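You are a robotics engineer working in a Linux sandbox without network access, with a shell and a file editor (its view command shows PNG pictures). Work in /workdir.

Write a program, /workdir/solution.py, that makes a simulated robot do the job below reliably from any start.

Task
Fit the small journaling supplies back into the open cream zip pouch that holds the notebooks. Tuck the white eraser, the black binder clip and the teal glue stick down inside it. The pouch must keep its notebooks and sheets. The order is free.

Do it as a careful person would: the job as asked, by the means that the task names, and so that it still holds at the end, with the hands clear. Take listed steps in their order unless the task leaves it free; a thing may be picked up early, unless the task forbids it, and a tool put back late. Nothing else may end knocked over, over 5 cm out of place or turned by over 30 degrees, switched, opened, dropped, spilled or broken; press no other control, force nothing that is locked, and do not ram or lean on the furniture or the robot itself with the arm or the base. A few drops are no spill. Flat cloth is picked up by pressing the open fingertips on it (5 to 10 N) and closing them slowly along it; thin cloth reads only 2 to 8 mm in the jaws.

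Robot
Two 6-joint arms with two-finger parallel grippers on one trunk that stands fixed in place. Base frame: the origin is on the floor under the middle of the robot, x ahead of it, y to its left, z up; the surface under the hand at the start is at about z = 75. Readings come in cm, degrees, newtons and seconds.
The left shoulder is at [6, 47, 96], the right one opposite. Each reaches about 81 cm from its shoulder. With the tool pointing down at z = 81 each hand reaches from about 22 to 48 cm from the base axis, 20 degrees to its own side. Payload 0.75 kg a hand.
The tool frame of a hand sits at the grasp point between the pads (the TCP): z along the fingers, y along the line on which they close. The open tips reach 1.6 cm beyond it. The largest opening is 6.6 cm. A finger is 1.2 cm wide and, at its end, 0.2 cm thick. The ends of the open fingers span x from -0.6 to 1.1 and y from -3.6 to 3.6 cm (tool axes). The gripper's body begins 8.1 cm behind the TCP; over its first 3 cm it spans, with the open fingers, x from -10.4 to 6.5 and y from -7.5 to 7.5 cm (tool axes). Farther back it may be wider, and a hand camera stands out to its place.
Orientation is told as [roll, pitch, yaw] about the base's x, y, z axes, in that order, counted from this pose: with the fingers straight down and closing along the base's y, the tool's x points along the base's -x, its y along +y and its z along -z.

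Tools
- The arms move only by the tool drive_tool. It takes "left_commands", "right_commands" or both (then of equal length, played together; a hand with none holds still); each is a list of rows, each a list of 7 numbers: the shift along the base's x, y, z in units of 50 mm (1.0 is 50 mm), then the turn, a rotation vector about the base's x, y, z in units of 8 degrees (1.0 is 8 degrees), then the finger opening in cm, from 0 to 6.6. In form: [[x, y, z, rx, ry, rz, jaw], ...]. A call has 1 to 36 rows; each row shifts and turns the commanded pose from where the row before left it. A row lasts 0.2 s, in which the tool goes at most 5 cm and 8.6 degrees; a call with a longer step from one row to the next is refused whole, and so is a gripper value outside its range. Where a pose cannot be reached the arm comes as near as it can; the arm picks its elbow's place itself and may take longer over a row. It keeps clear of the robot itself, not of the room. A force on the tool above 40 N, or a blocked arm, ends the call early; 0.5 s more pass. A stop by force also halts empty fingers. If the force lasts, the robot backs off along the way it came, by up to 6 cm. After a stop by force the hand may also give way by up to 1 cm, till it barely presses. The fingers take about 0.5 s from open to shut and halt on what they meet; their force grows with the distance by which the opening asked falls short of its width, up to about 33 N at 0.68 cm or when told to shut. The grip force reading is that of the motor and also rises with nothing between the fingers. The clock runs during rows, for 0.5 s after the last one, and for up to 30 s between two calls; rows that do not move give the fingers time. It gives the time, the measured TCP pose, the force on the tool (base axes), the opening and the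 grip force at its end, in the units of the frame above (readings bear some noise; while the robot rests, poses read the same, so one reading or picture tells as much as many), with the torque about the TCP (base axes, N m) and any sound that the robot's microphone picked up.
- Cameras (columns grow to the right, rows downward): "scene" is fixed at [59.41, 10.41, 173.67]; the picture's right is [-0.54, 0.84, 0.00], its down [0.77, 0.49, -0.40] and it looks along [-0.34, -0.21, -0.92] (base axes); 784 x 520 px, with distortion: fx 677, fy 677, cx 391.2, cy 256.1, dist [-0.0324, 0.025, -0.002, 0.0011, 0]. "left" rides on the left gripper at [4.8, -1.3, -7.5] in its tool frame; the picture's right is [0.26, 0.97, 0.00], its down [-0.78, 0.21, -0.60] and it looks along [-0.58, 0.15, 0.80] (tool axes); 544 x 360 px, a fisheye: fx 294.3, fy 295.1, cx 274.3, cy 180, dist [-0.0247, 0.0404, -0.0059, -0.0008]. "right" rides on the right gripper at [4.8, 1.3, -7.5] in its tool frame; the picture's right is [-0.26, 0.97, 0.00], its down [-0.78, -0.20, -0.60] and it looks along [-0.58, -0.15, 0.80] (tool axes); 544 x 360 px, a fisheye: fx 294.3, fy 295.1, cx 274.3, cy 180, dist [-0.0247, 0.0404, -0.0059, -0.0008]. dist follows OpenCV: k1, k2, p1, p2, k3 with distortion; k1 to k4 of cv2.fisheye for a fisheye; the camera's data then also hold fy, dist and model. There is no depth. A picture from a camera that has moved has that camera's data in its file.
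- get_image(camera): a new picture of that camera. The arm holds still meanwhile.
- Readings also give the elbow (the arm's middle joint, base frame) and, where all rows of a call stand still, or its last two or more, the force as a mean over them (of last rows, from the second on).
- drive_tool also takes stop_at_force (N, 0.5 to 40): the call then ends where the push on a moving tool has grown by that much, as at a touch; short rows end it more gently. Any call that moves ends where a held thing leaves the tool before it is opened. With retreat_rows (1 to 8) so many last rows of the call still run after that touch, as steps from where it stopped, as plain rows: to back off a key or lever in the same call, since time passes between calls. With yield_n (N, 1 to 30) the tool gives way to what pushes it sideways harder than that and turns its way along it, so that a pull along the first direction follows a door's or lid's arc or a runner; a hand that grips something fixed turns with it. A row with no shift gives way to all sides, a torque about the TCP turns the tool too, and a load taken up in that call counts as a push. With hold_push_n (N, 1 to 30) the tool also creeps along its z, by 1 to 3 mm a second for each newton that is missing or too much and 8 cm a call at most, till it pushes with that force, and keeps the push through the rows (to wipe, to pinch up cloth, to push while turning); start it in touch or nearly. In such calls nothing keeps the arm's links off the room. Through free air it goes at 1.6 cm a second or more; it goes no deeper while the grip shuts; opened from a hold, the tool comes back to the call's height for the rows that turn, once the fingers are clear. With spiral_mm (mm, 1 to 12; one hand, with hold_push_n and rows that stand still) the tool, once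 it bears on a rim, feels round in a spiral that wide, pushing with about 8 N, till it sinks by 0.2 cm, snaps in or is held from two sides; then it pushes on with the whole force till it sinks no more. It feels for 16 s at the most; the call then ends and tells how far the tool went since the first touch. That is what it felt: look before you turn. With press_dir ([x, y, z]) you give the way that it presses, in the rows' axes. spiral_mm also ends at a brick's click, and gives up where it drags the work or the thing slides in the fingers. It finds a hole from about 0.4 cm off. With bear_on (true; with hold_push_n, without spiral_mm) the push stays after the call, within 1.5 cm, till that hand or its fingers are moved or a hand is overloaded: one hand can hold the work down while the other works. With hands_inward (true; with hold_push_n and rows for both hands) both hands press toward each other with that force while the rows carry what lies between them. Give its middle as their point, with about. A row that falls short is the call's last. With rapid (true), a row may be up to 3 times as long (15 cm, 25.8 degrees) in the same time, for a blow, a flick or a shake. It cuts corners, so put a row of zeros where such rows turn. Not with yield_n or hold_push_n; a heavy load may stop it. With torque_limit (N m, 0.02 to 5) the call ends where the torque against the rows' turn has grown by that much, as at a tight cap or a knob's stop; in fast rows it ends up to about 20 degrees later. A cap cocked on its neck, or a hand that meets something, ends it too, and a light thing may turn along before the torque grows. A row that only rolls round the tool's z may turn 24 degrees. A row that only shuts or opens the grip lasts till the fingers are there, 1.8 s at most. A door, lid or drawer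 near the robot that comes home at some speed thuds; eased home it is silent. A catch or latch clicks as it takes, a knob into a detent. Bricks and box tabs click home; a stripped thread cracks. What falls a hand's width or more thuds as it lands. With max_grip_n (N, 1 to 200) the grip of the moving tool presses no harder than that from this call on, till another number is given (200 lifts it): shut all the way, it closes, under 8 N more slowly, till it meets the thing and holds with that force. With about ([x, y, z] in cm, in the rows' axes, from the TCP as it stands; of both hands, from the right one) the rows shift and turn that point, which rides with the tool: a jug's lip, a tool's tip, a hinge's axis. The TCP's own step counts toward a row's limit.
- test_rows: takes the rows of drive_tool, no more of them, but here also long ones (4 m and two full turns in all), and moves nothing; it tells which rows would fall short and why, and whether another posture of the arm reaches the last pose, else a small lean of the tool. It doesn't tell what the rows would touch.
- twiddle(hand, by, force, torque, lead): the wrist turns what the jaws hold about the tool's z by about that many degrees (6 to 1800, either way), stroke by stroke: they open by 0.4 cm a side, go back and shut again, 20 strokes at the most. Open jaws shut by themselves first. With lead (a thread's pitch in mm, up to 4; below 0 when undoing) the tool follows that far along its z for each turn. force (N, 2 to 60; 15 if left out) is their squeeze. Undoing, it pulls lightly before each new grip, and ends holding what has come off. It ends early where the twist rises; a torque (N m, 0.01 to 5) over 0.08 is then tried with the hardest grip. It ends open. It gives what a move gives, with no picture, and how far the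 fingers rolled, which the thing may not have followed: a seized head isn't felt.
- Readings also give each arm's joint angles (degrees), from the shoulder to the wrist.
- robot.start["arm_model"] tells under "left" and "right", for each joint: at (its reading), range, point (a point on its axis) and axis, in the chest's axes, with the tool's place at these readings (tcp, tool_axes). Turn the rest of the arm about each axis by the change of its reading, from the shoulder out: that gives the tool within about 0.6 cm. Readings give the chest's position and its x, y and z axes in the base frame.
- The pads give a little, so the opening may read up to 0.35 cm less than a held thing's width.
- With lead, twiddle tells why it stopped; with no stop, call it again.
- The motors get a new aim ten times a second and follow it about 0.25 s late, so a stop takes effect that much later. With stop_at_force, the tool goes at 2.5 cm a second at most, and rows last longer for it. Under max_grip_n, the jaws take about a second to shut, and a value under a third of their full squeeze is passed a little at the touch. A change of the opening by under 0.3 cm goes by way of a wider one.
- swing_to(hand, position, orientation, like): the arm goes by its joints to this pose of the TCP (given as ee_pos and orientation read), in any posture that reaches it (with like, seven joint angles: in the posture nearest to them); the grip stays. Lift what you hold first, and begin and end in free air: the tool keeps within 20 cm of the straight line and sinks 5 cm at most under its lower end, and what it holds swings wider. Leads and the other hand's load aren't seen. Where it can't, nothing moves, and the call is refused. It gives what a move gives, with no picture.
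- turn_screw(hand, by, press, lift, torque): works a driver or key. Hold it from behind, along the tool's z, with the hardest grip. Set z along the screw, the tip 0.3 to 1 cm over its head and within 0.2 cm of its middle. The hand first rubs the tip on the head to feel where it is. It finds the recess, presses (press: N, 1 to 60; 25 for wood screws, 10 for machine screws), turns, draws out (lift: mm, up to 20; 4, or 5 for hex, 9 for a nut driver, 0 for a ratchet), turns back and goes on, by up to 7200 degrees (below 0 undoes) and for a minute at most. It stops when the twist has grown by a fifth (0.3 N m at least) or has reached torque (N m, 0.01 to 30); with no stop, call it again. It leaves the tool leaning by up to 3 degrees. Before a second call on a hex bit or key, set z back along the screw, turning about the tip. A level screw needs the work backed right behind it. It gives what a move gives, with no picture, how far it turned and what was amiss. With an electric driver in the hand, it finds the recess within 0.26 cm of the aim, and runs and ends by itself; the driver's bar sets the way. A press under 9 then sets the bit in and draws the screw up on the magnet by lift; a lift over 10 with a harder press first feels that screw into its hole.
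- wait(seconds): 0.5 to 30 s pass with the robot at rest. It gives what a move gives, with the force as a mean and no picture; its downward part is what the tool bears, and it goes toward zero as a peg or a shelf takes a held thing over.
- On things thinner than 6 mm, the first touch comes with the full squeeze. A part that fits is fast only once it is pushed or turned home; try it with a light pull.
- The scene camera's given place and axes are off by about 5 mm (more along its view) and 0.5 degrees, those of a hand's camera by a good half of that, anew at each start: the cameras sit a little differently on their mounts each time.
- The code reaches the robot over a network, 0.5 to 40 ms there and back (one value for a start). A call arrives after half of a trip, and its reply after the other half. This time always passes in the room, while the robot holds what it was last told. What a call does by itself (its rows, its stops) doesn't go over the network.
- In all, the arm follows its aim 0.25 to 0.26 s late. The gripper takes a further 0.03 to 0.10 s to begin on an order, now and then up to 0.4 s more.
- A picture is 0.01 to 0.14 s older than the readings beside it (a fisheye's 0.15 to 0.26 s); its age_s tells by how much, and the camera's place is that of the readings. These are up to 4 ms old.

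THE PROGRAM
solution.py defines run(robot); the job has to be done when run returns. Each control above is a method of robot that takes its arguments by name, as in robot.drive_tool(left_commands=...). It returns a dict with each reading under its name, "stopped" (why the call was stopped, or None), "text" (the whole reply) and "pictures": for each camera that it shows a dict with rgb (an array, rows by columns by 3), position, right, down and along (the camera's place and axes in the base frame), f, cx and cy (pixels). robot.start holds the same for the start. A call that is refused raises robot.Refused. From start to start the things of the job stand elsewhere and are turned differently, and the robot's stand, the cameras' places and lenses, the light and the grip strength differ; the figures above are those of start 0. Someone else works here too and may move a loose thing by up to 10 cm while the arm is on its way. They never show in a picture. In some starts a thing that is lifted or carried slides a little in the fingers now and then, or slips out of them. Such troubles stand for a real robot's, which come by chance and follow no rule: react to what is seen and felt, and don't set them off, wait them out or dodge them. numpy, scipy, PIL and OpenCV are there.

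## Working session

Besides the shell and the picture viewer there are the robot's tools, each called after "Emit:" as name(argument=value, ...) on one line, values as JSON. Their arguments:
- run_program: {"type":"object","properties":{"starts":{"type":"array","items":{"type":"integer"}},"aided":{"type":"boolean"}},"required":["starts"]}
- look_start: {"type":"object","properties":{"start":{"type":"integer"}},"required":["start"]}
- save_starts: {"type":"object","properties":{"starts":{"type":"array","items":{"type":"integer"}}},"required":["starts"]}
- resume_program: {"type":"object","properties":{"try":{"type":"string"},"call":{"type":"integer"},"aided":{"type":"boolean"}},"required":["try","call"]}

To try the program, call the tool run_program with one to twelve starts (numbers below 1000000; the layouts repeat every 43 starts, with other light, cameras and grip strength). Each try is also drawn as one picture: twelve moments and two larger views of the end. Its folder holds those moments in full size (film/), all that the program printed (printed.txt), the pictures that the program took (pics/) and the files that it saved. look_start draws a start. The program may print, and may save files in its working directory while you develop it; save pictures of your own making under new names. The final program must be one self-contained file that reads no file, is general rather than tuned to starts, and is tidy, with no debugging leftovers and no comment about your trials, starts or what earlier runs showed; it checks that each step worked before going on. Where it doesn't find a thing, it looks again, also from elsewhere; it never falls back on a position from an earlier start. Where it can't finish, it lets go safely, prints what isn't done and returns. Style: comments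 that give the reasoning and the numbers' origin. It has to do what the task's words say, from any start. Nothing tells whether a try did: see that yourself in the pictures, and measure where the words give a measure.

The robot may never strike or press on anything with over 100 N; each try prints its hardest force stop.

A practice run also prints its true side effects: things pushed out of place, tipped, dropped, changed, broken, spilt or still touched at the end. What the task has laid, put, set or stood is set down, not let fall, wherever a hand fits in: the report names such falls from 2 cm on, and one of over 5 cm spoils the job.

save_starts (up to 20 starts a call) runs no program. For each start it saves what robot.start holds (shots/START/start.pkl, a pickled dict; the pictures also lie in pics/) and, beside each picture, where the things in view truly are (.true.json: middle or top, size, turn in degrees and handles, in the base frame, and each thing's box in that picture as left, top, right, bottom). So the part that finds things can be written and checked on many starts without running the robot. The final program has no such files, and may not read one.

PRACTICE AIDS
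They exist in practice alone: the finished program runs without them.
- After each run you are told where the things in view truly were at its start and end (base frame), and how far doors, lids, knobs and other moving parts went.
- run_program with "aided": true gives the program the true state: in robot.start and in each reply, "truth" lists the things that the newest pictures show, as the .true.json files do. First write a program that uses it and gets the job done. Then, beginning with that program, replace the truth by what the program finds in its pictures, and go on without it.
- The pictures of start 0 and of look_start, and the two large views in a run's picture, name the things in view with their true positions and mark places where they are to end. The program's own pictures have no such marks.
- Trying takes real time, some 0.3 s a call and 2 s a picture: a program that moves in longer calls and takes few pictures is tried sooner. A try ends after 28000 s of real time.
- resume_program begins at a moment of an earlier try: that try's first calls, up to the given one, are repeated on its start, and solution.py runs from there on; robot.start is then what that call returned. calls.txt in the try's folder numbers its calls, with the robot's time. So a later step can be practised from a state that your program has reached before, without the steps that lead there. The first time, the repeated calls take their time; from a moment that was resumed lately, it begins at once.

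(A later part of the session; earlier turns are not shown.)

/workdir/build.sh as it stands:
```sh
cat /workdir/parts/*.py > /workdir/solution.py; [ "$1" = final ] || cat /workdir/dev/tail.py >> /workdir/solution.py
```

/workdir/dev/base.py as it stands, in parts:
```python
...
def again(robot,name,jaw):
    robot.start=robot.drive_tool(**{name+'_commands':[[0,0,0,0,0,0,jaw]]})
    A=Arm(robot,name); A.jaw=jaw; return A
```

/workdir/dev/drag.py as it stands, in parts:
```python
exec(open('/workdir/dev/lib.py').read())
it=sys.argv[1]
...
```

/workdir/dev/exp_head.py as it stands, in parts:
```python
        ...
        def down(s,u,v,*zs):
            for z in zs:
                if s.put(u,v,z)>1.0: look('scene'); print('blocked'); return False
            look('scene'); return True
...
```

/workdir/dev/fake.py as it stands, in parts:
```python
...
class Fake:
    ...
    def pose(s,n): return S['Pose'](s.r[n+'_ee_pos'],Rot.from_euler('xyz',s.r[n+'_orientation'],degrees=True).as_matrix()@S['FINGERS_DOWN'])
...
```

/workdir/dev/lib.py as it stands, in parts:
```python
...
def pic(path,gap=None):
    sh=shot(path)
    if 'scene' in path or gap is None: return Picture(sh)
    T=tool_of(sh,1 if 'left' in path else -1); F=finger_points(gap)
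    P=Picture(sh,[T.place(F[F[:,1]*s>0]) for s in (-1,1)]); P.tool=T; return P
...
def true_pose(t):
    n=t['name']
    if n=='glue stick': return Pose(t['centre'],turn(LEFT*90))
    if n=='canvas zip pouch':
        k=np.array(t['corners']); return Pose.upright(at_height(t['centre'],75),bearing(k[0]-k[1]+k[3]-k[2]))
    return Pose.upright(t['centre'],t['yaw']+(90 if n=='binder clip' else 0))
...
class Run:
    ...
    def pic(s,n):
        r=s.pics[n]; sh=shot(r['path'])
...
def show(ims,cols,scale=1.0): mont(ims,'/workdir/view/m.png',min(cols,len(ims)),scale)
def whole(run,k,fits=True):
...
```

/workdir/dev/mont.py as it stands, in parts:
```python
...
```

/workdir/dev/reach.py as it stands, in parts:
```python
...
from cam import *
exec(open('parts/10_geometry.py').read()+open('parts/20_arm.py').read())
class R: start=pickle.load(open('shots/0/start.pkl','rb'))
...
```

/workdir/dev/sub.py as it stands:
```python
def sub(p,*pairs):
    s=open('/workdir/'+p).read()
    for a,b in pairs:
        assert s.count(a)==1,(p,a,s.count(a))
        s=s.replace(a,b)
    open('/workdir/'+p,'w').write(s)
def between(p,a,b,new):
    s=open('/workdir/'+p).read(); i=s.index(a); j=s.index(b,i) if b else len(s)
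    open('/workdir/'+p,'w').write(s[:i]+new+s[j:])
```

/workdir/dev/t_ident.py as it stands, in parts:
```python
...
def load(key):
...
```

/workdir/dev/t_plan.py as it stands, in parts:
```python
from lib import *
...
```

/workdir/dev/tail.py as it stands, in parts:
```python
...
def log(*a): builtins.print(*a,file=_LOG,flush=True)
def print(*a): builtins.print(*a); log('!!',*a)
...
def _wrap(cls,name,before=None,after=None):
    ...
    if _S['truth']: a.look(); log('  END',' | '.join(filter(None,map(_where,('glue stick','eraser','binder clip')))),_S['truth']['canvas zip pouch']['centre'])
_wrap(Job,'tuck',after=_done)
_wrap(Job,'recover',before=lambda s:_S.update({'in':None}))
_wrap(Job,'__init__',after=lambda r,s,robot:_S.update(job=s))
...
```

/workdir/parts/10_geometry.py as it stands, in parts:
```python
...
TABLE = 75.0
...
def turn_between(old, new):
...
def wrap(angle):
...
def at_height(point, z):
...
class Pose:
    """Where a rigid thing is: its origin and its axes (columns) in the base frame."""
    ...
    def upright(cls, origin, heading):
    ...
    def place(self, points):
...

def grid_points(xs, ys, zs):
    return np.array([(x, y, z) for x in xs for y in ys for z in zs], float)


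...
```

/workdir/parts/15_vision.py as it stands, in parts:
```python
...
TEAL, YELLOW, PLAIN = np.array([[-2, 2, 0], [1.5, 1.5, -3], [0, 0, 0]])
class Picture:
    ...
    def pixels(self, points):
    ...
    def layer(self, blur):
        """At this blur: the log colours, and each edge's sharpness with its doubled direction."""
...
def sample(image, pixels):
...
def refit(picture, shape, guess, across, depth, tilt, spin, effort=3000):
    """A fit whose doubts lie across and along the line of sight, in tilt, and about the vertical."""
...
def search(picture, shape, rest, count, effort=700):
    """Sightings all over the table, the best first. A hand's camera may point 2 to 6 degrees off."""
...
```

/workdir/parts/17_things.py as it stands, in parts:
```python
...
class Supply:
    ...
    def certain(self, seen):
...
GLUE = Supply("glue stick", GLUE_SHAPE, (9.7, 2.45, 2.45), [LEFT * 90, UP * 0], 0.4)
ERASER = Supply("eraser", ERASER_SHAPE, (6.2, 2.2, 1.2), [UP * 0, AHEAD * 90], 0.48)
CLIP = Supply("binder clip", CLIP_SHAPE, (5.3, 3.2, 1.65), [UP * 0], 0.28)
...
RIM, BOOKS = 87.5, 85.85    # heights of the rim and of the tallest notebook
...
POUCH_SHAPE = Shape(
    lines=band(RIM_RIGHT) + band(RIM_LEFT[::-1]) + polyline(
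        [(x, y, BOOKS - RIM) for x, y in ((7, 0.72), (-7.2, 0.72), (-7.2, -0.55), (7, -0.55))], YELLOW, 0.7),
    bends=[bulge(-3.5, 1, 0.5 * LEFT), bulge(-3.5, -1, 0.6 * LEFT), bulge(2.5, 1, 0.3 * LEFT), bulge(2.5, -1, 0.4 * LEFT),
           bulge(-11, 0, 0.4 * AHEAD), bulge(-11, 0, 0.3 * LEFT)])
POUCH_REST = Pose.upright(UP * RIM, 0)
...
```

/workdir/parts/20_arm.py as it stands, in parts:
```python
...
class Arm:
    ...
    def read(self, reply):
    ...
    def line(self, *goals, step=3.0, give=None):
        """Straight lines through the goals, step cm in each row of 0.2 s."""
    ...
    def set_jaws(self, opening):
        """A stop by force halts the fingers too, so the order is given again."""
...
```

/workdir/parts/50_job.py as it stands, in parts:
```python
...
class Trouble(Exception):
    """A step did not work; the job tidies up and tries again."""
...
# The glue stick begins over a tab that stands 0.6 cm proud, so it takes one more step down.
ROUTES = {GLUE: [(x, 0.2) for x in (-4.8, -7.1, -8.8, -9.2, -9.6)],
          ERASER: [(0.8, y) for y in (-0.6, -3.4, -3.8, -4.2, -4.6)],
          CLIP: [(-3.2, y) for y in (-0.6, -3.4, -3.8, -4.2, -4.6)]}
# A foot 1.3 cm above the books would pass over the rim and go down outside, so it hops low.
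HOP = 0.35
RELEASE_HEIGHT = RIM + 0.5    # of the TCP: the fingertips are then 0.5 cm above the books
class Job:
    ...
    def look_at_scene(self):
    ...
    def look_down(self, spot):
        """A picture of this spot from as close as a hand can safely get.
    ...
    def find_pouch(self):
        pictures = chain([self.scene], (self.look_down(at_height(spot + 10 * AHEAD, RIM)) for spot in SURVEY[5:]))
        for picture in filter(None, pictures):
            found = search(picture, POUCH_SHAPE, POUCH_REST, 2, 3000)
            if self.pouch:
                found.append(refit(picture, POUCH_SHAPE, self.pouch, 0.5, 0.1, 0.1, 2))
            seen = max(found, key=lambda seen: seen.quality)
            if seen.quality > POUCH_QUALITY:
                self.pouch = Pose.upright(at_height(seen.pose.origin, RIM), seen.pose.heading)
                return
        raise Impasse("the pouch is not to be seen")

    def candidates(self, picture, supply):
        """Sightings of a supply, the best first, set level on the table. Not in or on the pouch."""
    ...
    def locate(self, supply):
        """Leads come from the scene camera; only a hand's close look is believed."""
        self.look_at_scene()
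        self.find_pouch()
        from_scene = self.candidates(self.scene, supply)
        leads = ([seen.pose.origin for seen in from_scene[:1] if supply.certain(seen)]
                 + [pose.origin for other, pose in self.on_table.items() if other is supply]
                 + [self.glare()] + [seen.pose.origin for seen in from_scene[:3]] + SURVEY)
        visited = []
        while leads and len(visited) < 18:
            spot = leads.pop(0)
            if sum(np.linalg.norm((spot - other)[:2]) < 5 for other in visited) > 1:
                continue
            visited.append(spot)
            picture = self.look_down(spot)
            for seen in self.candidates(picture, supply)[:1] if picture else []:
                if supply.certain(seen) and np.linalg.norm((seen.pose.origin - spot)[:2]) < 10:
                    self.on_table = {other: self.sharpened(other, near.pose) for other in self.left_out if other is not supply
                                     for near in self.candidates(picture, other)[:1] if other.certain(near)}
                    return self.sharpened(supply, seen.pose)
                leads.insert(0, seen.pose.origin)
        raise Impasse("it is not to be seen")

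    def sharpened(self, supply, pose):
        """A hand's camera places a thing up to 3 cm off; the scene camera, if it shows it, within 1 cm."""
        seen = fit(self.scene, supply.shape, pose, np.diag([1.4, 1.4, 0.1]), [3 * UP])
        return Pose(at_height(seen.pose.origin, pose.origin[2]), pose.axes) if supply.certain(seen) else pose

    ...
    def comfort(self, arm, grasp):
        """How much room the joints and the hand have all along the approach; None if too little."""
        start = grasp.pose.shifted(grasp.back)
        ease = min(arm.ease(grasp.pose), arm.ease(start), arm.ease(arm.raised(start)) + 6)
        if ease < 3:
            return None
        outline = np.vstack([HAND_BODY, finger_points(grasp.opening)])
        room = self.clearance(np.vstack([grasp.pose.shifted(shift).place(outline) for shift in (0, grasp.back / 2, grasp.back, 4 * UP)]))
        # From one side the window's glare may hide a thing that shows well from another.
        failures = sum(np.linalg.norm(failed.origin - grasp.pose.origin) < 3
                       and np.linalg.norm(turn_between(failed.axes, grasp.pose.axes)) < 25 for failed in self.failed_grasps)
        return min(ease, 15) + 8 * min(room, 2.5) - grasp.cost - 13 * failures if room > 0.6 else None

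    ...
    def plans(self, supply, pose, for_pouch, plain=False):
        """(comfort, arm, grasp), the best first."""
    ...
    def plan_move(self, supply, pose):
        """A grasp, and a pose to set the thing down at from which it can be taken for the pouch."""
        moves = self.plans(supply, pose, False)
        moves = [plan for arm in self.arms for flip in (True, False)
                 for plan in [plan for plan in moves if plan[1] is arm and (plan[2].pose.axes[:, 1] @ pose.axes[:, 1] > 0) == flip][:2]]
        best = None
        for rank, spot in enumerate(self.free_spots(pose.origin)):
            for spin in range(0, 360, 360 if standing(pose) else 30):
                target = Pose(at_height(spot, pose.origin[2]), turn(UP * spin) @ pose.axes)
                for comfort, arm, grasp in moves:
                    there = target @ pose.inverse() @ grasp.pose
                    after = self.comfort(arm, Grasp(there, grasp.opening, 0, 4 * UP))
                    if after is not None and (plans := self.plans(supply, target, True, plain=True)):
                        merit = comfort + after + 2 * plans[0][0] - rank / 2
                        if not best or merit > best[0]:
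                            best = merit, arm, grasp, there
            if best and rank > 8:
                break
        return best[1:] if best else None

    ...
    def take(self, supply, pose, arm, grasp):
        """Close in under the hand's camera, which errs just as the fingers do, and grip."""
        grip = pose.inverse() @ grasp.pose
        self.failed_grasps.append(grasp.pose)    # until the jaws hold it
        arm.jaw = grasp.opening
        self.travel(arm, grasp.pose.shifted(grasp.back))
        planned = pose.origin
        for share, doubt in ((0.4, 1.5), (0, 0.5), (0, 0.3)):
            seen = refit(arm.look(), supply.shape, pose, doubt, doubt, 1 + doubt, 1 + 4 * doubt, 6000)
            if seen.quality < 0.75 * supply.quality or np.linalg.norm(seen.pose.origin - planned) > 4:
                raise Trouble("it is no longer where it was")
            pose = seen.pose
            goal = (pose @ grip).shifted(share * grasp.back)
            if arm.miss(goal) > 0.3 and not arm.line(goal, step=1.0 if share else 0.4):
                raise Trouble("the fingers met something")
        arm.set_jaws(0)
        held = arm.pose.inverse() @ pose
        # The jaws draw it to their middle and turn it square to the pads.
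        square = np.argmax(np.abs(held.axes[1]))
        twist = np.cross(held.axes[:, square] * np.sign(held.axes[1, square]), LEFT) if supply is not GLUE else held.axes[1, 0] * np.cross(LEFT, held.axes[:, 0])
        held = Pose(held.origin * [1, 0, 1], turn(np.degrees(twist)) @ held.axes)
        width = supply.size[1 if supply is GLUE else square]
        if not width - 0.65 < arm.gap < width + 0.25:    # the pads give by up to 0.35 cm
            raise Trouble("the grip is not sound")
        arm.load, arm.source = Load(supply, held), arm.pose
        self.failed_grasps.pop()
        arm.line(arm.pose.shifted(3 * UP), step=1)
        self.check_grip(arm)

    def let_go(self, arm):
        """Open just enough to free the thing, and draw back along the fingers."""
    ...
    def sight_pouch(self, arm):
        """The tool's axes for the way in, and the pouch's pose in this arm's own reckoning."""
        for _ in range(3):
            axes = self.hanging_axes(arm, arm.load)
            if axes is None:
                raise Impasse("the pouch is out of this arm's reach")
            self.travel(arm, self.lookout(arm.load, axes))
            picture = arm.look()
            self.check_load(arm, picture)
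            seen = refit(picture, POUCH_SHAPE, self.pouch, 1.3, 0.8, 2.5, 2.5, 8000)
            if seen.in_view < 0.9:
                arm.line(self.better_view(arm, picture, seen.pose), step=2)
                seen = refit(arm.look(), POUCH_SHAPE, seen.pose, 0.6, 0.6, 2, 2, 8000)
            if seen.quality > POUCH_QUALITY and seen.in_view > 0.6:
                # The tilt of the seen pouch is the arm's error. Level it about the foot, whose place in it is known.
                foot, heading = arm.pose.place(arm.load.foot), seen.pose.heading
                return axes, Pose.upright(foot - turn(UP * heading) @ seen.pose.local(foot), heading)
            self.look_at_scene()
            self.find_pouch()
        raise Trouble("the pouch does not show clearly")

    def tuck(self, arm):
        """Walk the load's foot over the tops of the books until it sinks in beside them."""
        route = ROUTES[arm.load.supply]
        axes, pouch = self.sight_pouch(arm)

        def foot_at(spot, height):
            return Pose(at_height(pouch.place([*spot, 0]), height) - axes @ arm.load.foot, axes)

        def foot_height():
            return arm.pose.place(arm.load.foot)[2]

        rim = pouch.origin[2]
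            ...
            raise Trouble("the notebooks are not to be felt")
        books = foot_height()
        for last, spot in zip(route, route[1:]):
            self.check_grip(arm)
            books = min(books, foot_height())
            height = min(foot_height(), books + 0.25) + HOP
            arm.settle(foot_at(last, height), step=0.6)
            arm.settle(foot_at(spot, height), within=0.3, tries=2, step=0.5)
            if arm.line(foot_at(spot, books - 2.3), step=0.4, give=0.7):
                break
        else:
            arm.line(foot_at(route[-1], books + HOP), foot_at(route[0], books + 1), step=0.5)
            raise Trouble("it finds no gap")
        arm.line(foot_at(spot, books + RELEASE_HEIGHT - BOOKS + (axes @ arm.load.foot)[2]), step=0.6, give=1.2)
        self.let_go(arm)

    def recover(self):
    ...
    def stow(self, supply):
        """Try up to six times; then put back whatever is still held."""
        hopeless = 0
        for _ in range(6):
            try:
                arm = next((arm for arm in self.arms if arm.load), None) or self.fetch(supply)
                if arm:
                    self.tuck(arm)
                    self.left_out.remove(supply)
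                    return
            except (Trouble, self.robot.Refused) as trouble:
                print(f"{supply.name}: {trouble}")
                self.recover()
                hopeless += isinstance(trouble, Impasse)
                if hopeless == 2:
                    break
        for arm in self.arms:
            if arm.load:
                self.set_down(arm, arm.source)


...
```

```bash
cd /workdir && cat > dev/slips.py <<'E'
exec(open('/workdir/dev/lib.py').read())
for d in sorted(glob.glob('/workdir/runs/0*/rec.pkl')):
    R=pickle.load(open(d,'rb')); D=[r for r in R if r['kind']=='drive']
    for i,r in enumerate(D):
        if r['stop'] and 'left the tool' in r['stop']:
            j=max(k for k in range(i) if 'set_jaws' in D[k]['who'] or '<genexpr>' in D[k]['who'])
            print(d.split('/')[-2],r['n'],r['stop'][11:17],'grip z',D[j]['pos'][2],'gap',D[j]['gap'],[(x['rows'],x['who'][2][:5],x['pos'][2],x['gap']) for x in D[j+1:i+1]])
E
python dev/slips.py; sed -n 126,134p runs/021_start1/calls.txt | cut -c1-260; grep -A3 "t=194.9" runs/021_start1/log.txt | cut -c1-150
python - <<'E'
exec(open('/workdir/dev/lib.py').read())
run=Run('021_start1'); ks=list(run.pics); i=ks.index('127_right')
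ims=[whole(run,ks[i]),cv2.resize(whole(run,ks[i+1]),(544,360))]
show(ims,2,1.1)
E
```

```text
020_start0 80 row 8  grip z 77.18 gap 2.13 [(4, 'g', np.float64(80.04), 2.13), (8, 'g', np.float64(92.66), 0.0)]
020_start5 18 row 8  grip z 84.19 gap 2.18 [(4, 'g', np.float64(86.82), 2.18), (8, 'g', np.float64(99.3), 0.0)]
020_start5 38 row 8  grip z 77.12 gap 2.41 [(4, 'g', np.float64(79.56), 2.41), (8, 'g', np.float64(91.1), 0.0)]
021_start1 130 row 8  grip z 78.01 gap 2.09 [(4, 'g', np.float64(80.61), 2.09), (8, 'g', np.float64(93.02), 0.0)]
126 181.4 s drive_tool
127 181.4 s get_image
128 182.8 s drive_tool
129 184.1 s drive_tool
130 186.7 s drive_tool
131 193.2 s drive_tool
132 194.2 s drive_tool
133 194.9 s drive_tool
134 201.4 s drive_tool
== eraser t=194.9
  135_scene find_pouch ca q0.47 r0.00 v1.00 d[-0. -0.  0.] w[-0. -0.  0.]
  135_scene cand er  true [3.8, 40.1, 0.6] 55.0
  138_right cand er  true [3.8, 40.1, 0.6] 55.0
```

View /workdir/view/m.png

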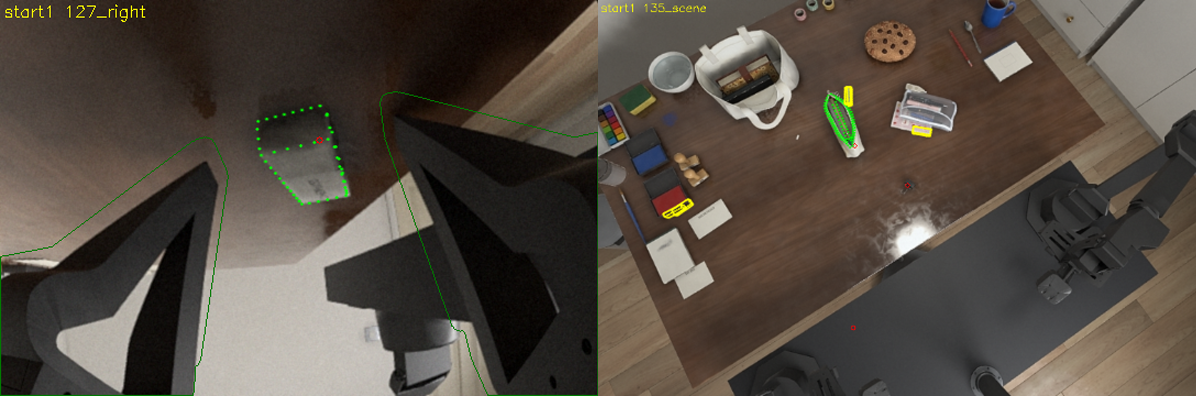

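```bash
cd /workdir && cat > dev/slips.py <<'E'
exec(open('/workdir/dev/lib.py').read())
for d in sorted(glob.glob('/workdir/runs/0*/rec.pkl')):
    R=pickle.load(open(d,'rb')); D=[(i,r) for i,r in enumerate(R) if r['kind']=='drive']
    for (i,a),(j,b) in zip(D,D[1:]):
        if 1.5<a['gap']<3.6 and b['gap']<0.6 and np.linalg.norm(a['pos']-b['pos'])<40:
            pre=[r for r in R[:j] if r['kind']=='fit' and r['who']=='take'][-1]; n=pre['name']
            t0=[r for r in R[:j] if r['kind']=='pic' and n in r['truth']][-1:]; t1=[r for r in R[j:] if r['kind']=='pic' and n in r['truth']][:1]
            print(d.split('/')[-2],b['n'],n[:2],b['who'][1:3],'z',a['pos'][2],b['pos'].round().tolist(),'gap',a['gap'],'from',t0 and t0[0]['truth'][n]['centre'],'to',t1 and t1[0]['truth'][n]['centre'],bool(b['stop']))
E
python dev/slips.py; for s in 11 8 5; do echo "-- $s"; grep -B7 "no longer" runs/021_start$s/log.txt | grep -v "find_pouch\|sharpened" | cut -c1-130; done; echo; grep "cand bi\|!!\|== b" runs/021_start11/log.txt | sed -n '/== b/,$p' | cut -c1-120 | head -24
```

```text
020_start0 80 er ['line', 'g'] z 80.04 [42.0, -3.0, 93.0] gap 2.13 from [39.0, -5.3, 75.6] to [43.1, 4.7, 75.6] True
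020_start5 18 gl ['line', 'g'] z 86.82 [47.0, 6.0, 99.0] gap 2.18 from [44.6, 7.0, 79.8] to [40.6, 7.9, 76.3] True
020_start5 38 gl ['line', 'g'] z 79.56 [37.0, 6.0, 91.0] gap 2.41 from [40.6, 7.9, 76.3] to [40.5, 8.3, 76.3] True
021_start1 130 er ['line', 'g'] z 80.61 [28.0, 9.0, 93.0] gap 2.09 from [26.7, 11.8, 75.6] to [3.8, 40.1, 0.6] True
021_start10 16 gl ['line', 'g'] z 83.72 [41.0, 12.0, 87.0] gap 2.26 from [41.9, 12.3, 79.8] to [43.0, 12.3, 79.8] False
021_start13 87 er ['line', 'g'] z 77.26 [35.0, -25.0, 80.0] gap 2.11 from [37.4, -28.1, 75.6] to [37.5, -28.1, 75.6] False
021_start13 104 er ['line', 'g'] z 77.04 [35.0, -25.0, 80.0] gap 2.09 from [37.5, -28.1, 75.6] to [37.4, -28.0, 75.6] False
-- 11
  080_right cand bi  
  located [32.2 -2.6 75.6] 48
take right hd34 tilt32 open6.0 cost10.0 comfort19 q[ 67.  34. 109. -61.  20.  88.]
  083_right take er q0.52 r0.69 v1.00 d[-0.6  0.6 -0.3] w[ 1. -1.  2.]
  085_right take er q0.44 r0.50 v1.00 d[-0.2 -0.2  0.2] w[-0. -1. -1.]
  087_right take er q0.35 r0.26 v1.00 d[ 0.1 -0.1  0. ] w[ 0. -0.  0.]
!! eraser: it is no longer where it was
-- 8
  074_left cand bi  
  located [27.6  2.4 75.6] 16
  plan_move True 7.1 s
take right hd0 tilt0 open6.0 cost1.0 comfort34 q[66. 52. 64.  0. 64. 50.]
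  078_right take er q0.66 r0.50 v1.00 d[-0.6  1.1  0.4] w[ 0. -3.  4.]
  080_right take er q0.02 r-0.09 v1.00 d[ 0.8 -0.  -0.2] w[0. 0. 1.]
!! eraser: it is no longer where it was
-- 5
  158_scene cand bi 0.35/0.63@[ 43 -23]* true [43.2, -22.4, 75.8] -154.0
  161_right cand bi 0.42/0.78@[ 44 -26]* 0.40/0.46@[75 39] true [43.2, -22.4, 75.8] -154.0
  located [ 42.9 -23.4  75.8] -67
take right hd-67 tilt38 open6.6 cost0.0 comfort35 q[ 50.  46.  85. -35.  72. 135.]
  164_right take bi q0.68 r0.85 v1.00 d[-0.6  1.8 -1.1] w[-5.  6.  3.]
  166_right take bi q0.06 r0.02 v1.00 d[-0.   1.  -0.5] w[ 1.  0. -2.]
!! binder clip: it is no longer where it was

== binder clip t=233.8
  172_scene cand bi 0.42/0.44@[24  7]* true [23.5, 7.0, 75.8] -79.0
  175_right cand bi 0.36/0.14@[24  7]* true [23.5, 7.0, 75.8] -79.0
  178_right cand bi  true [23.5, 7.0, 75.8] -79.0
  182_left cand bi  true [23.5, 7.0, 75.8] -79.0
  185_left cand bi 0.46/0.29@[22  7]* 0.21/0.62@[ 46 -40] 0.22/0.28@[ 41 -33] true [23.5, 7.0, 75.8] -79.0
  189_right cand bi  true [23.5, 7.0, 75.8] -79.0
  193_left cand bi 0.24/0.12@[ 69 -28] true [23.5, 7.0, 75.8] -79.0
  197_right cand bi  true [23.5, 7.0, 75.8] -79.0
  200_right cand bi  true [23.5, 7.0, 75.8] -79.0
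  204_left cand bi  true [23.5, 7.0, 75.8] -79.0
  208_right cand bi 0.36/0.13@[75 61] true [23.5, 7.0, 75.8] -79.0
  212_left cand bi  true [23.5, 7.0, 75.8] -79.0
  216_right cand bi  true [23.5, 7.0, 75.8] -79.0
  220_left cand bi  true [23.5, 7.0, 75.8] -79.0
  224_right cand bi  true [23.5, 7.0, 75.8] -79.0
  228_left cand bi  true [23.5, 7.0, 75.8] -79.0
!! binder clip: it is not to be seen
== binder clip t=365.6
  230_scene cand bi 0.42/0.44@[24  7]* true [23.5, 7.0, 75.8] -79.0
  233_left cand bi 0.36/0.58@[24  6]* true [23.5, 7.0, 75.8] -79.0
== binder clip t=411.8
  257_scene cand bi  true [27.3, 6.0, 75.8] 44.0
  260_left cand bi 0.40/0.84@[27  5]* true [27.3, 6.0, 75.8] 44.0
```

```bash
cd /workdir && python - <<'E'
exec(open('/workdir/dev/lib.py').read())
run=Run('021_start11')
show([whole(run,k)[:250,60:480] for k in ('175_right','178_right','182_left','185_left','085_right','087_right')],3,1.1)
E
```

```text
(no output)
```

View /workdir/view/m.png

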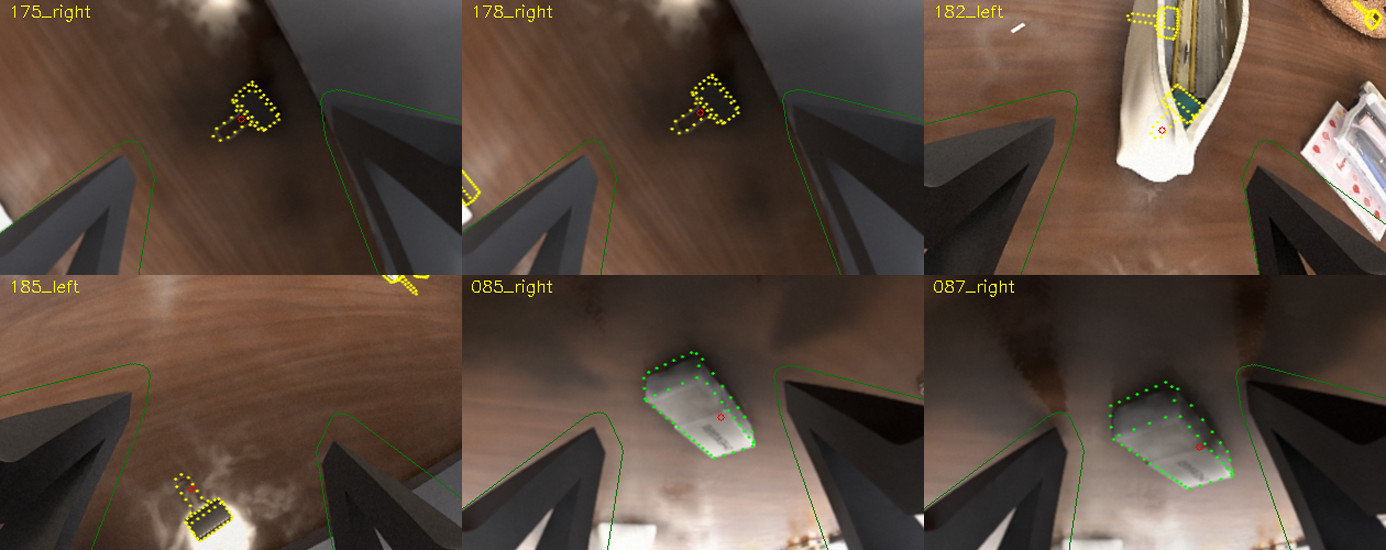

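```bash
cd /workdir && cat > dev/tuckerr.py <<'E'
import re,sys,glob,numpy as np
vec=lambda s:np.array(s.split(),float)
rows=[]
for pat in sys.argv[1:]:
  for f in sorted(glob.glob(f'/workdir/runs/{pat}*/log.txt')):
    L=open(f).read().split('\n'); w=0
    for i,l in enumerate(L):
        if 'check_load' in l and 'sight_pouch' in L[i+1]: w=0
        if 'sight_pouch' in l: w+=vec(re.search(r'w\[(.*?)\]',l)[1])[2]
        if l.startswith('tuck'):
            S=[]
            for m in L[i+1:i+6]:
                g=re.search(r'centre\[(.*?)\] foot\[(.*?)\] \| (..)\[(.*?)\]',m)
                if g: S.append((vec(g[1]),vec(g[4]),g[3]))
            if len(S)>1:
                e0=S[0][1]-S[0][0]; e1=S[1][1]-S[1][0]; d=S[1][0]-S[0][0]; pred=np.radians(w)*np.array([-d[1],d[0]])
                rows.append((*e0,*e1,*pred)); print(f.split('/')[-2][4:],S[0][2],l[5],e0.round(1),e1.round(1),pred.round(1))
R=np.array(rows); print('mean',R.mean(0).round(2),'\nsd',R.std(0).round(2))
for k in (0,.5,.75,1): print(k,(R[:,3:5]-k*R[:,6:8]).std(0).round(2))
E
python dev/tuckerr.py 021
```

```text
start1 gl r [-0.8  0.4  0.4] [-0.2  0.4  0.5] [0.4 0. ]
start1 bi r [-0.4  0.3  0.5] [0.  0.5 0.6] [0.2 0.1]
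start10 gl l [0.1 0.1 0.3] [0.1 0.1 0.1] [ 0. -0.]
start10 er r [-0.4  0.4 -0.2] [-0.2  0.6 -0.2] [-0.  0.]
start10 bi r [-0.3 -0.9  1.1] [-0.3 -0.7  0.6] [-0. -0.]
start11 gl l [-0.2 -0.3 -0.1] [ 0.3 -0.2 -0.3] [ 0.5 -0.1]
start11 er r [0.5 0.1 0.6] [ 0.6 -0.2  0.6] [ 0.5 -0.2]
start11 bi r [-0.5 -0.5  0.9] [ 0.  -0.3  0.8] [0.6 0.1]
start13 gl l [ 0.1 -0.1  0.1] [ 0.3 -0.2  0.2] [0.2 0. ]
start13 er r [ 0.4  0.1 -0.1] [ 0.4  0.  -0.2] [-0. -0.]
start13 bi r [ 0.5 -0.2 -0.6] [ 0.  -0.1 -0.9] [-0.4 -0.2]
start4 gl l [-0.1 -0.1 -0.1] [-0.2 -0.2  0. ] [-0.2  0. ]
start5 gl r [-0.3  0.4  0.2] [-0.9  0.5  0.5] [-0.8 -0.2]
start5 er r [-1.1  0.9 -0.6] [-1.   1.  -0.4] [-0.3  0.1]
start5 bi r [-1.2  0.6 -1.8] [-1.5  0.7 -1.8] [-0.3 -0. ]
start6 gl l [-0.4 -0.1 -0.1] [-0.1 -0.1 -0.1] [ 0.5 -0.1]
start6 er r [0.2 0.6 0.2] [0.7 0.3 0.1] [ 0.3 -0.2]
start6 bi r [-0.2 -0.4  1.3] [-0.3  0.   1.2] [0.2 0.1]
start8 gl l [ 0.2  0.5 -0.4] [-0.3  0.6 -0.6] [-0.9  0.1]
mean [-0.21  0.09  0.08 -0.14  0.14  0.04  0.03 -0.02] 
sd [0.47 0.43 0.68 0.53 0.42 0.67 0.42 0.1 ]
0 [0.53 0.42]
0.5 [0.44 0.41]
0.75 [0.43 0.41]
1 [0.45 0.42]
```

```bash
cd /workdir && python dev/tuckpics.py bi 3 021_start10 021_start6
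```

```text
(no output)
```

View /workdir/view/m.png

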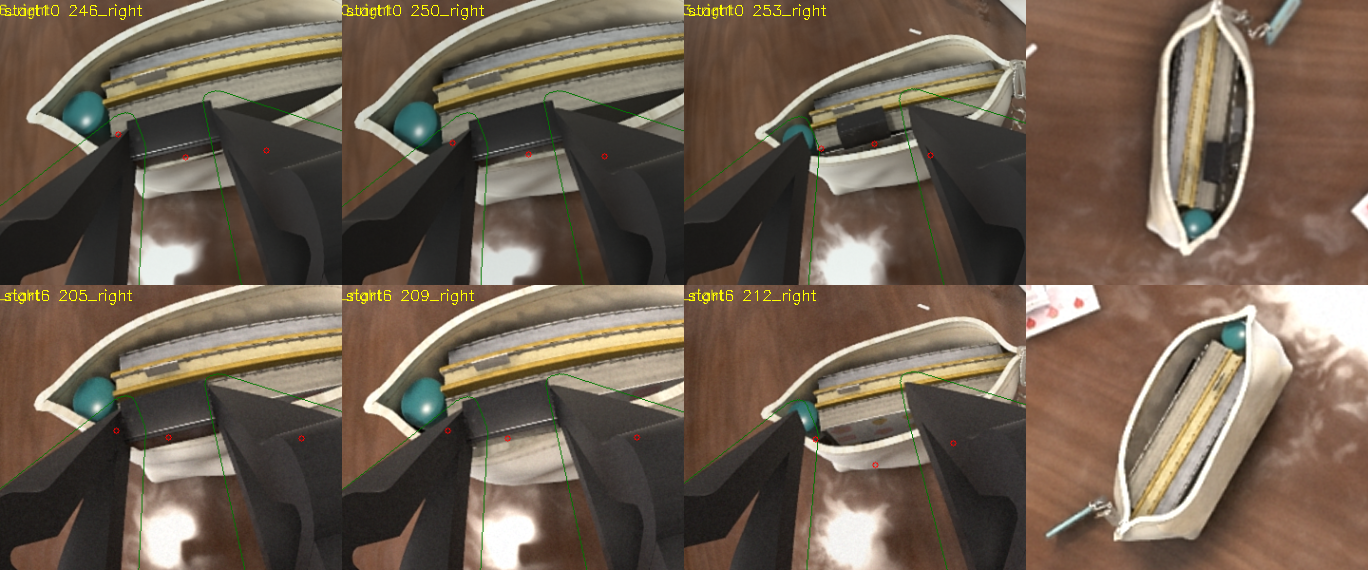

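```bash
cd /workdir && python - <<'E'
exec(open('/workdir/dev/sub.py').read())
J='parts/50_job.py'
between(J,"ROUTES = {GLUE","# A foot 1.3 cm",'''ROUTES = {GLUE: np.array([(x, 0.2) for x in (-4.8, -7.1, -8.3, -8.7, -9.1, -9.5, -9.9)]),
          ERASER: np.array([(0.8, y) for y in (-0.6, -3.4, -3.8, -4.2, -4.6)]),
          CLIP: np.array([(-3.2, y) for y in (-0.6, -3.4, -3.8, -4.2, -4.6)])}
# Once in its gap, the glue stick goes back against the books: the wall under the beak slopes
# inward, and a foot that runs along it drags the canvas down.
SNUG = {GLUE: np.array([0.6, 0]), ERASER: np.zeros(2), CLIP: np.zeros(2)}
''')
sub(J,('''            found = search(picture, POUCH_SHAPE, POUCH_REST, 2, 3000)
            if self.pouch:
''','''            found = search(picture, POUCH_SHAPE, POUCH_REST, 2, 3000)
            if self.pouch:    # once its mouth is bent, it may match as well the wrong way round
                found = [seen for seen in found if abs(wrap(seen.pose.heading - self.pouch.heading)) < 110]
'''),
('''        leads = ([seen.pose.origin for seen in from_scene[:1] if supply.certain(seen)]
''','''        sure = [seen.pose for seen in from_scene[:1] if supply.certain(seen)]
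        leads = ([pose.origin for pose in sure]
'''),
('''                if supply.certain(seen) and np.linalg.norm((seen.pose.origin - spot)[:2]) < 10:
''','''                agrees = any(alike(pose, seen.pose, 4, 20) for pose in sure)
                if (agrees or supply.certain(seen)) and np.linalg.norm((seen.pose.origin - spot)[:2]) < 10:
'''),
('''        failures = sum(np.linalg.norm(failed.origin - grasp.pose.origin) < 3
                       and np.linalg.norm(turn_between(failed.axes, grasp.pose.axes)) < 25 for failed in self.failed_grasps)
''','''        failures = sum(alike(failed, grasp.pose, 3, 25) for failed in self.failed_grasps)
'''),
("the scene camera, if it shows it, within 1 cm","the scene camera, if it shows it, half that"),
('''        for share, doubt in ((0.4, 1.5), (0, 0.5), (0, 0.3)):''','''        # Once it is found, little is asked: close up, the hand shades it; bare table gets under 0.1.
        for share, doubt, least in ((0.4, 1.5, 0.75 * supply.quality), (0, 0.5, 0.22), (0, 0.3, 0.22)):'''),
("if seen.quality < 0.75 * supply.quality or np","if seen.quality < least or np"),
("merit = comfort + after + 2 * plans[0][0] - rank / 2","merit = comfort + after + 2 * plans[0][0] - rank / 2 - max(0, 33 - spot[0])    # the table ends at x = 19"),
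('''                # The tilt of the seen pouch is the arm's error. Level it about the foot, whose place in it is known.
                foot, heading = arm.pose.place(arm.load.foot), seen.pose.heading
''','''                # The seen tilt, and most of the turn, is the wrist's error. Undo it about the load's
                # foot, whose place in the pouch's frame the picture tells truly.
                foot = arm.pose.place(arm.load.foot)
                heading = self.pouch.heading + 0.3 * wrap(seen.pose.heading - self.pouch.heading)
'''),
("        route = ROUTES[arm.load.supply]\n        axes, pouch","        route, snug = ROUTES[arm.load.supply], SNUG[arm.load.supply]\n        axes, pouch"),
("foot_at(spot, books - 2.3), step=0.4","foot_at(spot, books - 2.2), step=0.4"),
('''        arm.line(foot_at(spot, books + RELEASE_HEIGHT - BOOKS + (axes @ arm.load.foot)[2]), step=0.6, give=1.2)
        self.let_go(arm)
''','''        deepest = books + RELEASE_HEIGHT - BOOKS + (axes @ arm.load.foot)[2]
        for attempt in range(3):
            arm.line(foot_at(spot + snug * (1 + attempt / 2), books - 2), step=0.7)
            arm.line(foot_at(spot + snug * (1 + attempt / 2), deepest - 0.3 * attempt), step=0.6, give=1.2)
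            if self.sinks(arm):
                break
        self.let_go(arm)

    def sinks(self, arm):
        """Open the jaws, and feel whether the load has slid down out of them. If not, hold it again."""
        width = arm.gap
        arm.set_jaws(width + 0.9)
        arm.set_jaws(max(0, width - 0.9))
        if arm.gap < max(0.6, width - 0.5):
            return True
        arm.set_jaws(0)
        return False

    def confirm(self, supply):
        """The glue stick's cap has to show in the beak. The flat things sink out of sight,
        so they count as in when they do not show on the table beside their way in."""
        self.look_at_scene()
        self.find_pouch()
        if supply is GLUE:
            beak = grid_points(np.arange(-9.5, -6.5, 0.2), np.arange(-1, 1.5, 0.2), [0])
            if (sample(self.scene.layer(0.8)[0], self.scene.pixels(self.pouch.place(beak))[None]) @ TEAL > 0.5).mean() < 0.1:
                raise Trouble("its cap does not show in the pouch")
            return
        beside = at_height(self.pouch.place([ROUTES[supply][0, 0], -8, 0]), TABLE + 1)
        for picture in filter(None, [self.scene, self.look_down(beside)]):
            if any(supply.certain(seen) and np.linalg.norm(seen.pose.origin - beside) < 9 for seen in self.candidates(picture, supply)):
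                raise Trouble("it went down outside the pouch")
'''),
('''                    self.tuck(arm)
''','''                    self.tuck(arm)
                    self.confirm(supply)
'''))
sub('parts/10_geometry.py',('''def grid_points(''','''def alike(one, other, distance, angle):
    return np.linalg.norm(one.origin - other.origin) < distance and np.linalg.norm(turn_between(one.axes, other.axes)) < angle


def grid_points('''))
sub('dev/tail.py',("_wrap(Job,'tuck',after=_done)","_wrap(Job,'tuck',after=_done)\n_wrap(Job,'sinks',after=lambda r,s,a:log('   gone',r,a.gap))"))
E
cat > /tmp/s.py <<'E'
exec(open('/workdir/dev/lib.py').read())
for n in sorted(d.split('/')[-1] for d in glob.glob('/workdir/runs/02*')):
    run=Run(n); out=[]
    S=[k for k in run.pics if 'scene' in k]; TP=true_pose(run.pics[S[0]]['truth']['canvas zip pouch']); g=Pose(at_height(TP.origin,RIM),TP.axes)
    for k in (S[0],S[-2],S[-1]):
        P=run.pic(k); s=refit(P,POUCH_SHAPE,g,.5,.1,.1,2); pouch=Pose.upright(at_height(s.pose.origin,RIM),s.pose.heading)
        beak = grid_points(np.arange(-9.5, -6.5, 0.2), np.arange(-1, 1.5, 0.2), [0])
        out.append(round(float((sample(P.layer(0.8)[0], P.pixels(pouch.place(beak))[None]) @ TEAL > 0.5).mean()),2))
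    print(n,out,round(s.quality,2))
P=run.pic(S[0])
# table edge
for y in (-30,30):
    xs=np.arange(14,24,.5); c=sample(P.rgb,P.pixels(grid_points(xs,[y],[75]))[None])[0]; print(y,[(float(x),int(v[0]),int(v[2])) for x,v in zip(xs,c)][::2])
E
OMP_NUM_THREADS=1 python /tmp/s.py
```

```text
020_start0 [0.0, 0.36, 0.42] 0.58
020_start26 [0.0, 0.11, 0.12] 0.46
020_start5 [0.0, 0.0, 0.0] 0.5
020_start9 [0.0, 0.28, 0.27] 0.53
021_start1 [0.0, 0.21, 0.21] 0.48
021_start10 [0.0, 0.35, 0.37] 0.49
021_start11 [0.0, 0.14, 0.16] 0.53
021_start13 [0.0, 0.38, 0.4] 0.6
021_start4 [0.0, 0.03, 0.08] 0.32
021_start5 [0.0, 0.0, 0.0] 0.36
021_start6 [0.0, 0.36, 0.38] 0.48
021_start8 [0.0, 0.85, 0.85] 0.27
-30 [(14.0, 66, 58), (15.0, 63, 55), (16.0, 66, 62), (17.0, 60, 38), (18.0, 70, 39), (19.0, 74, 39), (20.0, 79, 43), (21.0, 84, 47), (22.0, 92, 51), (23.0, 94, 51)]
30 [(14.0, 77, 68), (15.0, 80, 73), (16.0, 78, 69), (17.0, 53, 32), (18.0, 79, 53), (19.0, 85, 55), (20.0, 81, 50), (21.0, 101, 69), (22.0, 89, 54), (23.0, 89, 55)]
```

```bash
cd /workdir && sed -i 's/@ TEAL > 0.5).mean() < 0.1:/@ TEAL > 0.5).mean() < 0.03:/' parts/50_job.py && python - <<'E'
exec(open('/workdir/dev/lib.py').read())
ims=[]
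for n,k in (('021_start1','135_scene'),('021_start11','172_scene')):
    P=Run(n).pic(k); g=np.stack(np.meshgrid(np.arange(5,35,.1),np.arange(-45,45,.125),[75]),-1)[:,:,0].transpose(1,0,2)
    im=np.uint8(sample(P.rgb,P.pixels(g))[...,::-1]).copy()
    for x in range(10,35,5): cv2.putText(im,f'-{x}',(0,(x-5)*10+4),0,.4,(0,255,255))
    ims.append(im)
show(ims,2,.9)
E
OMP_NUM_THREADS=1 python dev/t_plan.py | grep "move\|NONE"
```

```text
 0 | gl r  35 c0 | er r  11 c8 move r 28 c2 18cm 5s | bi r  35 c0
 1 | gl r  35 c0 | er -        move l 10 c17 17cm 5s | bi r  35 c0
 2 | gl l  35 c0 | er -        move l 13 c17 10cm 7s | bi l  24 c3
 4 | gl l  30 c0 | er r  20 c7 | bi -        move l 20 c3 19cm 4s
 5 | gl r  35 c0 | er r  28 c7 | bi -        move r 30 c5 14cm 4s
 6 | gl l  35 c0 | er -        move l 25 c3 7cm 7s | bi r  28 c7
 8 | gl l  35 c0 | er -        move r 34 c1 18cm 7s | bi -        move r 32 c3 7cm 5s
10 | gl l  35 c0 | er r  35 c0 | bi -        move r 27 c3 8cm 4s
11 | gl l  35 c0 | er r  14 c10 | bi -        move l 33 c2 23cm 6s
13 | gl l  35 c0 | er r  35 c0 | bi -        move r 31 c3 25cm 6s
17 | gl l  35 c0 | er r  31 c0 | bi -        move r 30 c2 14cm 5s
18 | gl l  35 c0 | er -        move l 32 c3 17cm 5s | bi r  35 c0
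19 | gl l  35 c0 | er r  23 c10 | bi -        move l 32 c3 30cm 5s
20 | gl l  35 c0 | er -        move l 35 c0 14cm 5s | bi r  28 c7
23 | gl l  35 c0 | er -        move l 35 c0 15cm 5s | bi r  35 c0
25 | gl l  35 c0 | er -        move l 34 c1 26cm 3s | bi l  27 c7
26 | gl l  35 c0 | er l  35 c0 | bi -        move r 31 c3 21cm 5s
28 | gl l  35 c0 | er l  35 c0 | bi -        move r 31 c3 3cm 5s
29 | gl l  32 c3 | er r  26 c0 | bi -        move r 33 c2 13cm 4s
30 | gl l  35 c0 | er -        move l 34 c1 3cm 6s | bi r  35 c0
33 | gl r  31 c0 | er r  32 c3 | bi -        move r 33 c2 13cm 4s
34 | gl l  35 c0 | er -        move l 35 c0 3cm 5s | bi l  21 c7
38 | gl l  32 c3 | er -        move l 35 c0 14cm 5s | bi r  35 c0
39 | gl l  35 c0 | er r  32 c0 | bi -        move r 32 c3 11cm 4s
41 | gl l  35 c0 | er l  35 c0 | bi -        move r 18 c10 16cm 3s
42 | gl l  35 c0 | er r   8 c10 move r 35 c0 10cm 6s | bi r  28 c0
```

View /workdir/view/m.png

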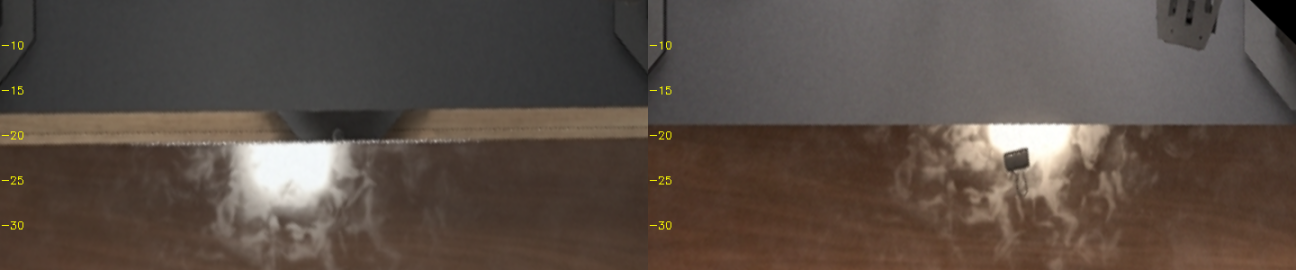

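```bash
cd /workdir && python - <<'E'
exec(open('/workdir/dev/sub.py').read())
sub('parts/50_job.py',("""                        merit = comfort + after + 2 * plans[0][0] - rank / 2 - max(0, 33 - spot[0])    # the table ends at x = 19
""","""                        # Better well in from the table's edge, which can lie as far out as x = 21.
                        merit = comfort + after + 2 * plans[0][0] - rank / 2 - max(0, 33 - spot[0])
"""))
E
sh build.sh; python -c "import ast;ast.parse(open('/workdir/solution.py').read())"
```

```text
(no output)
```

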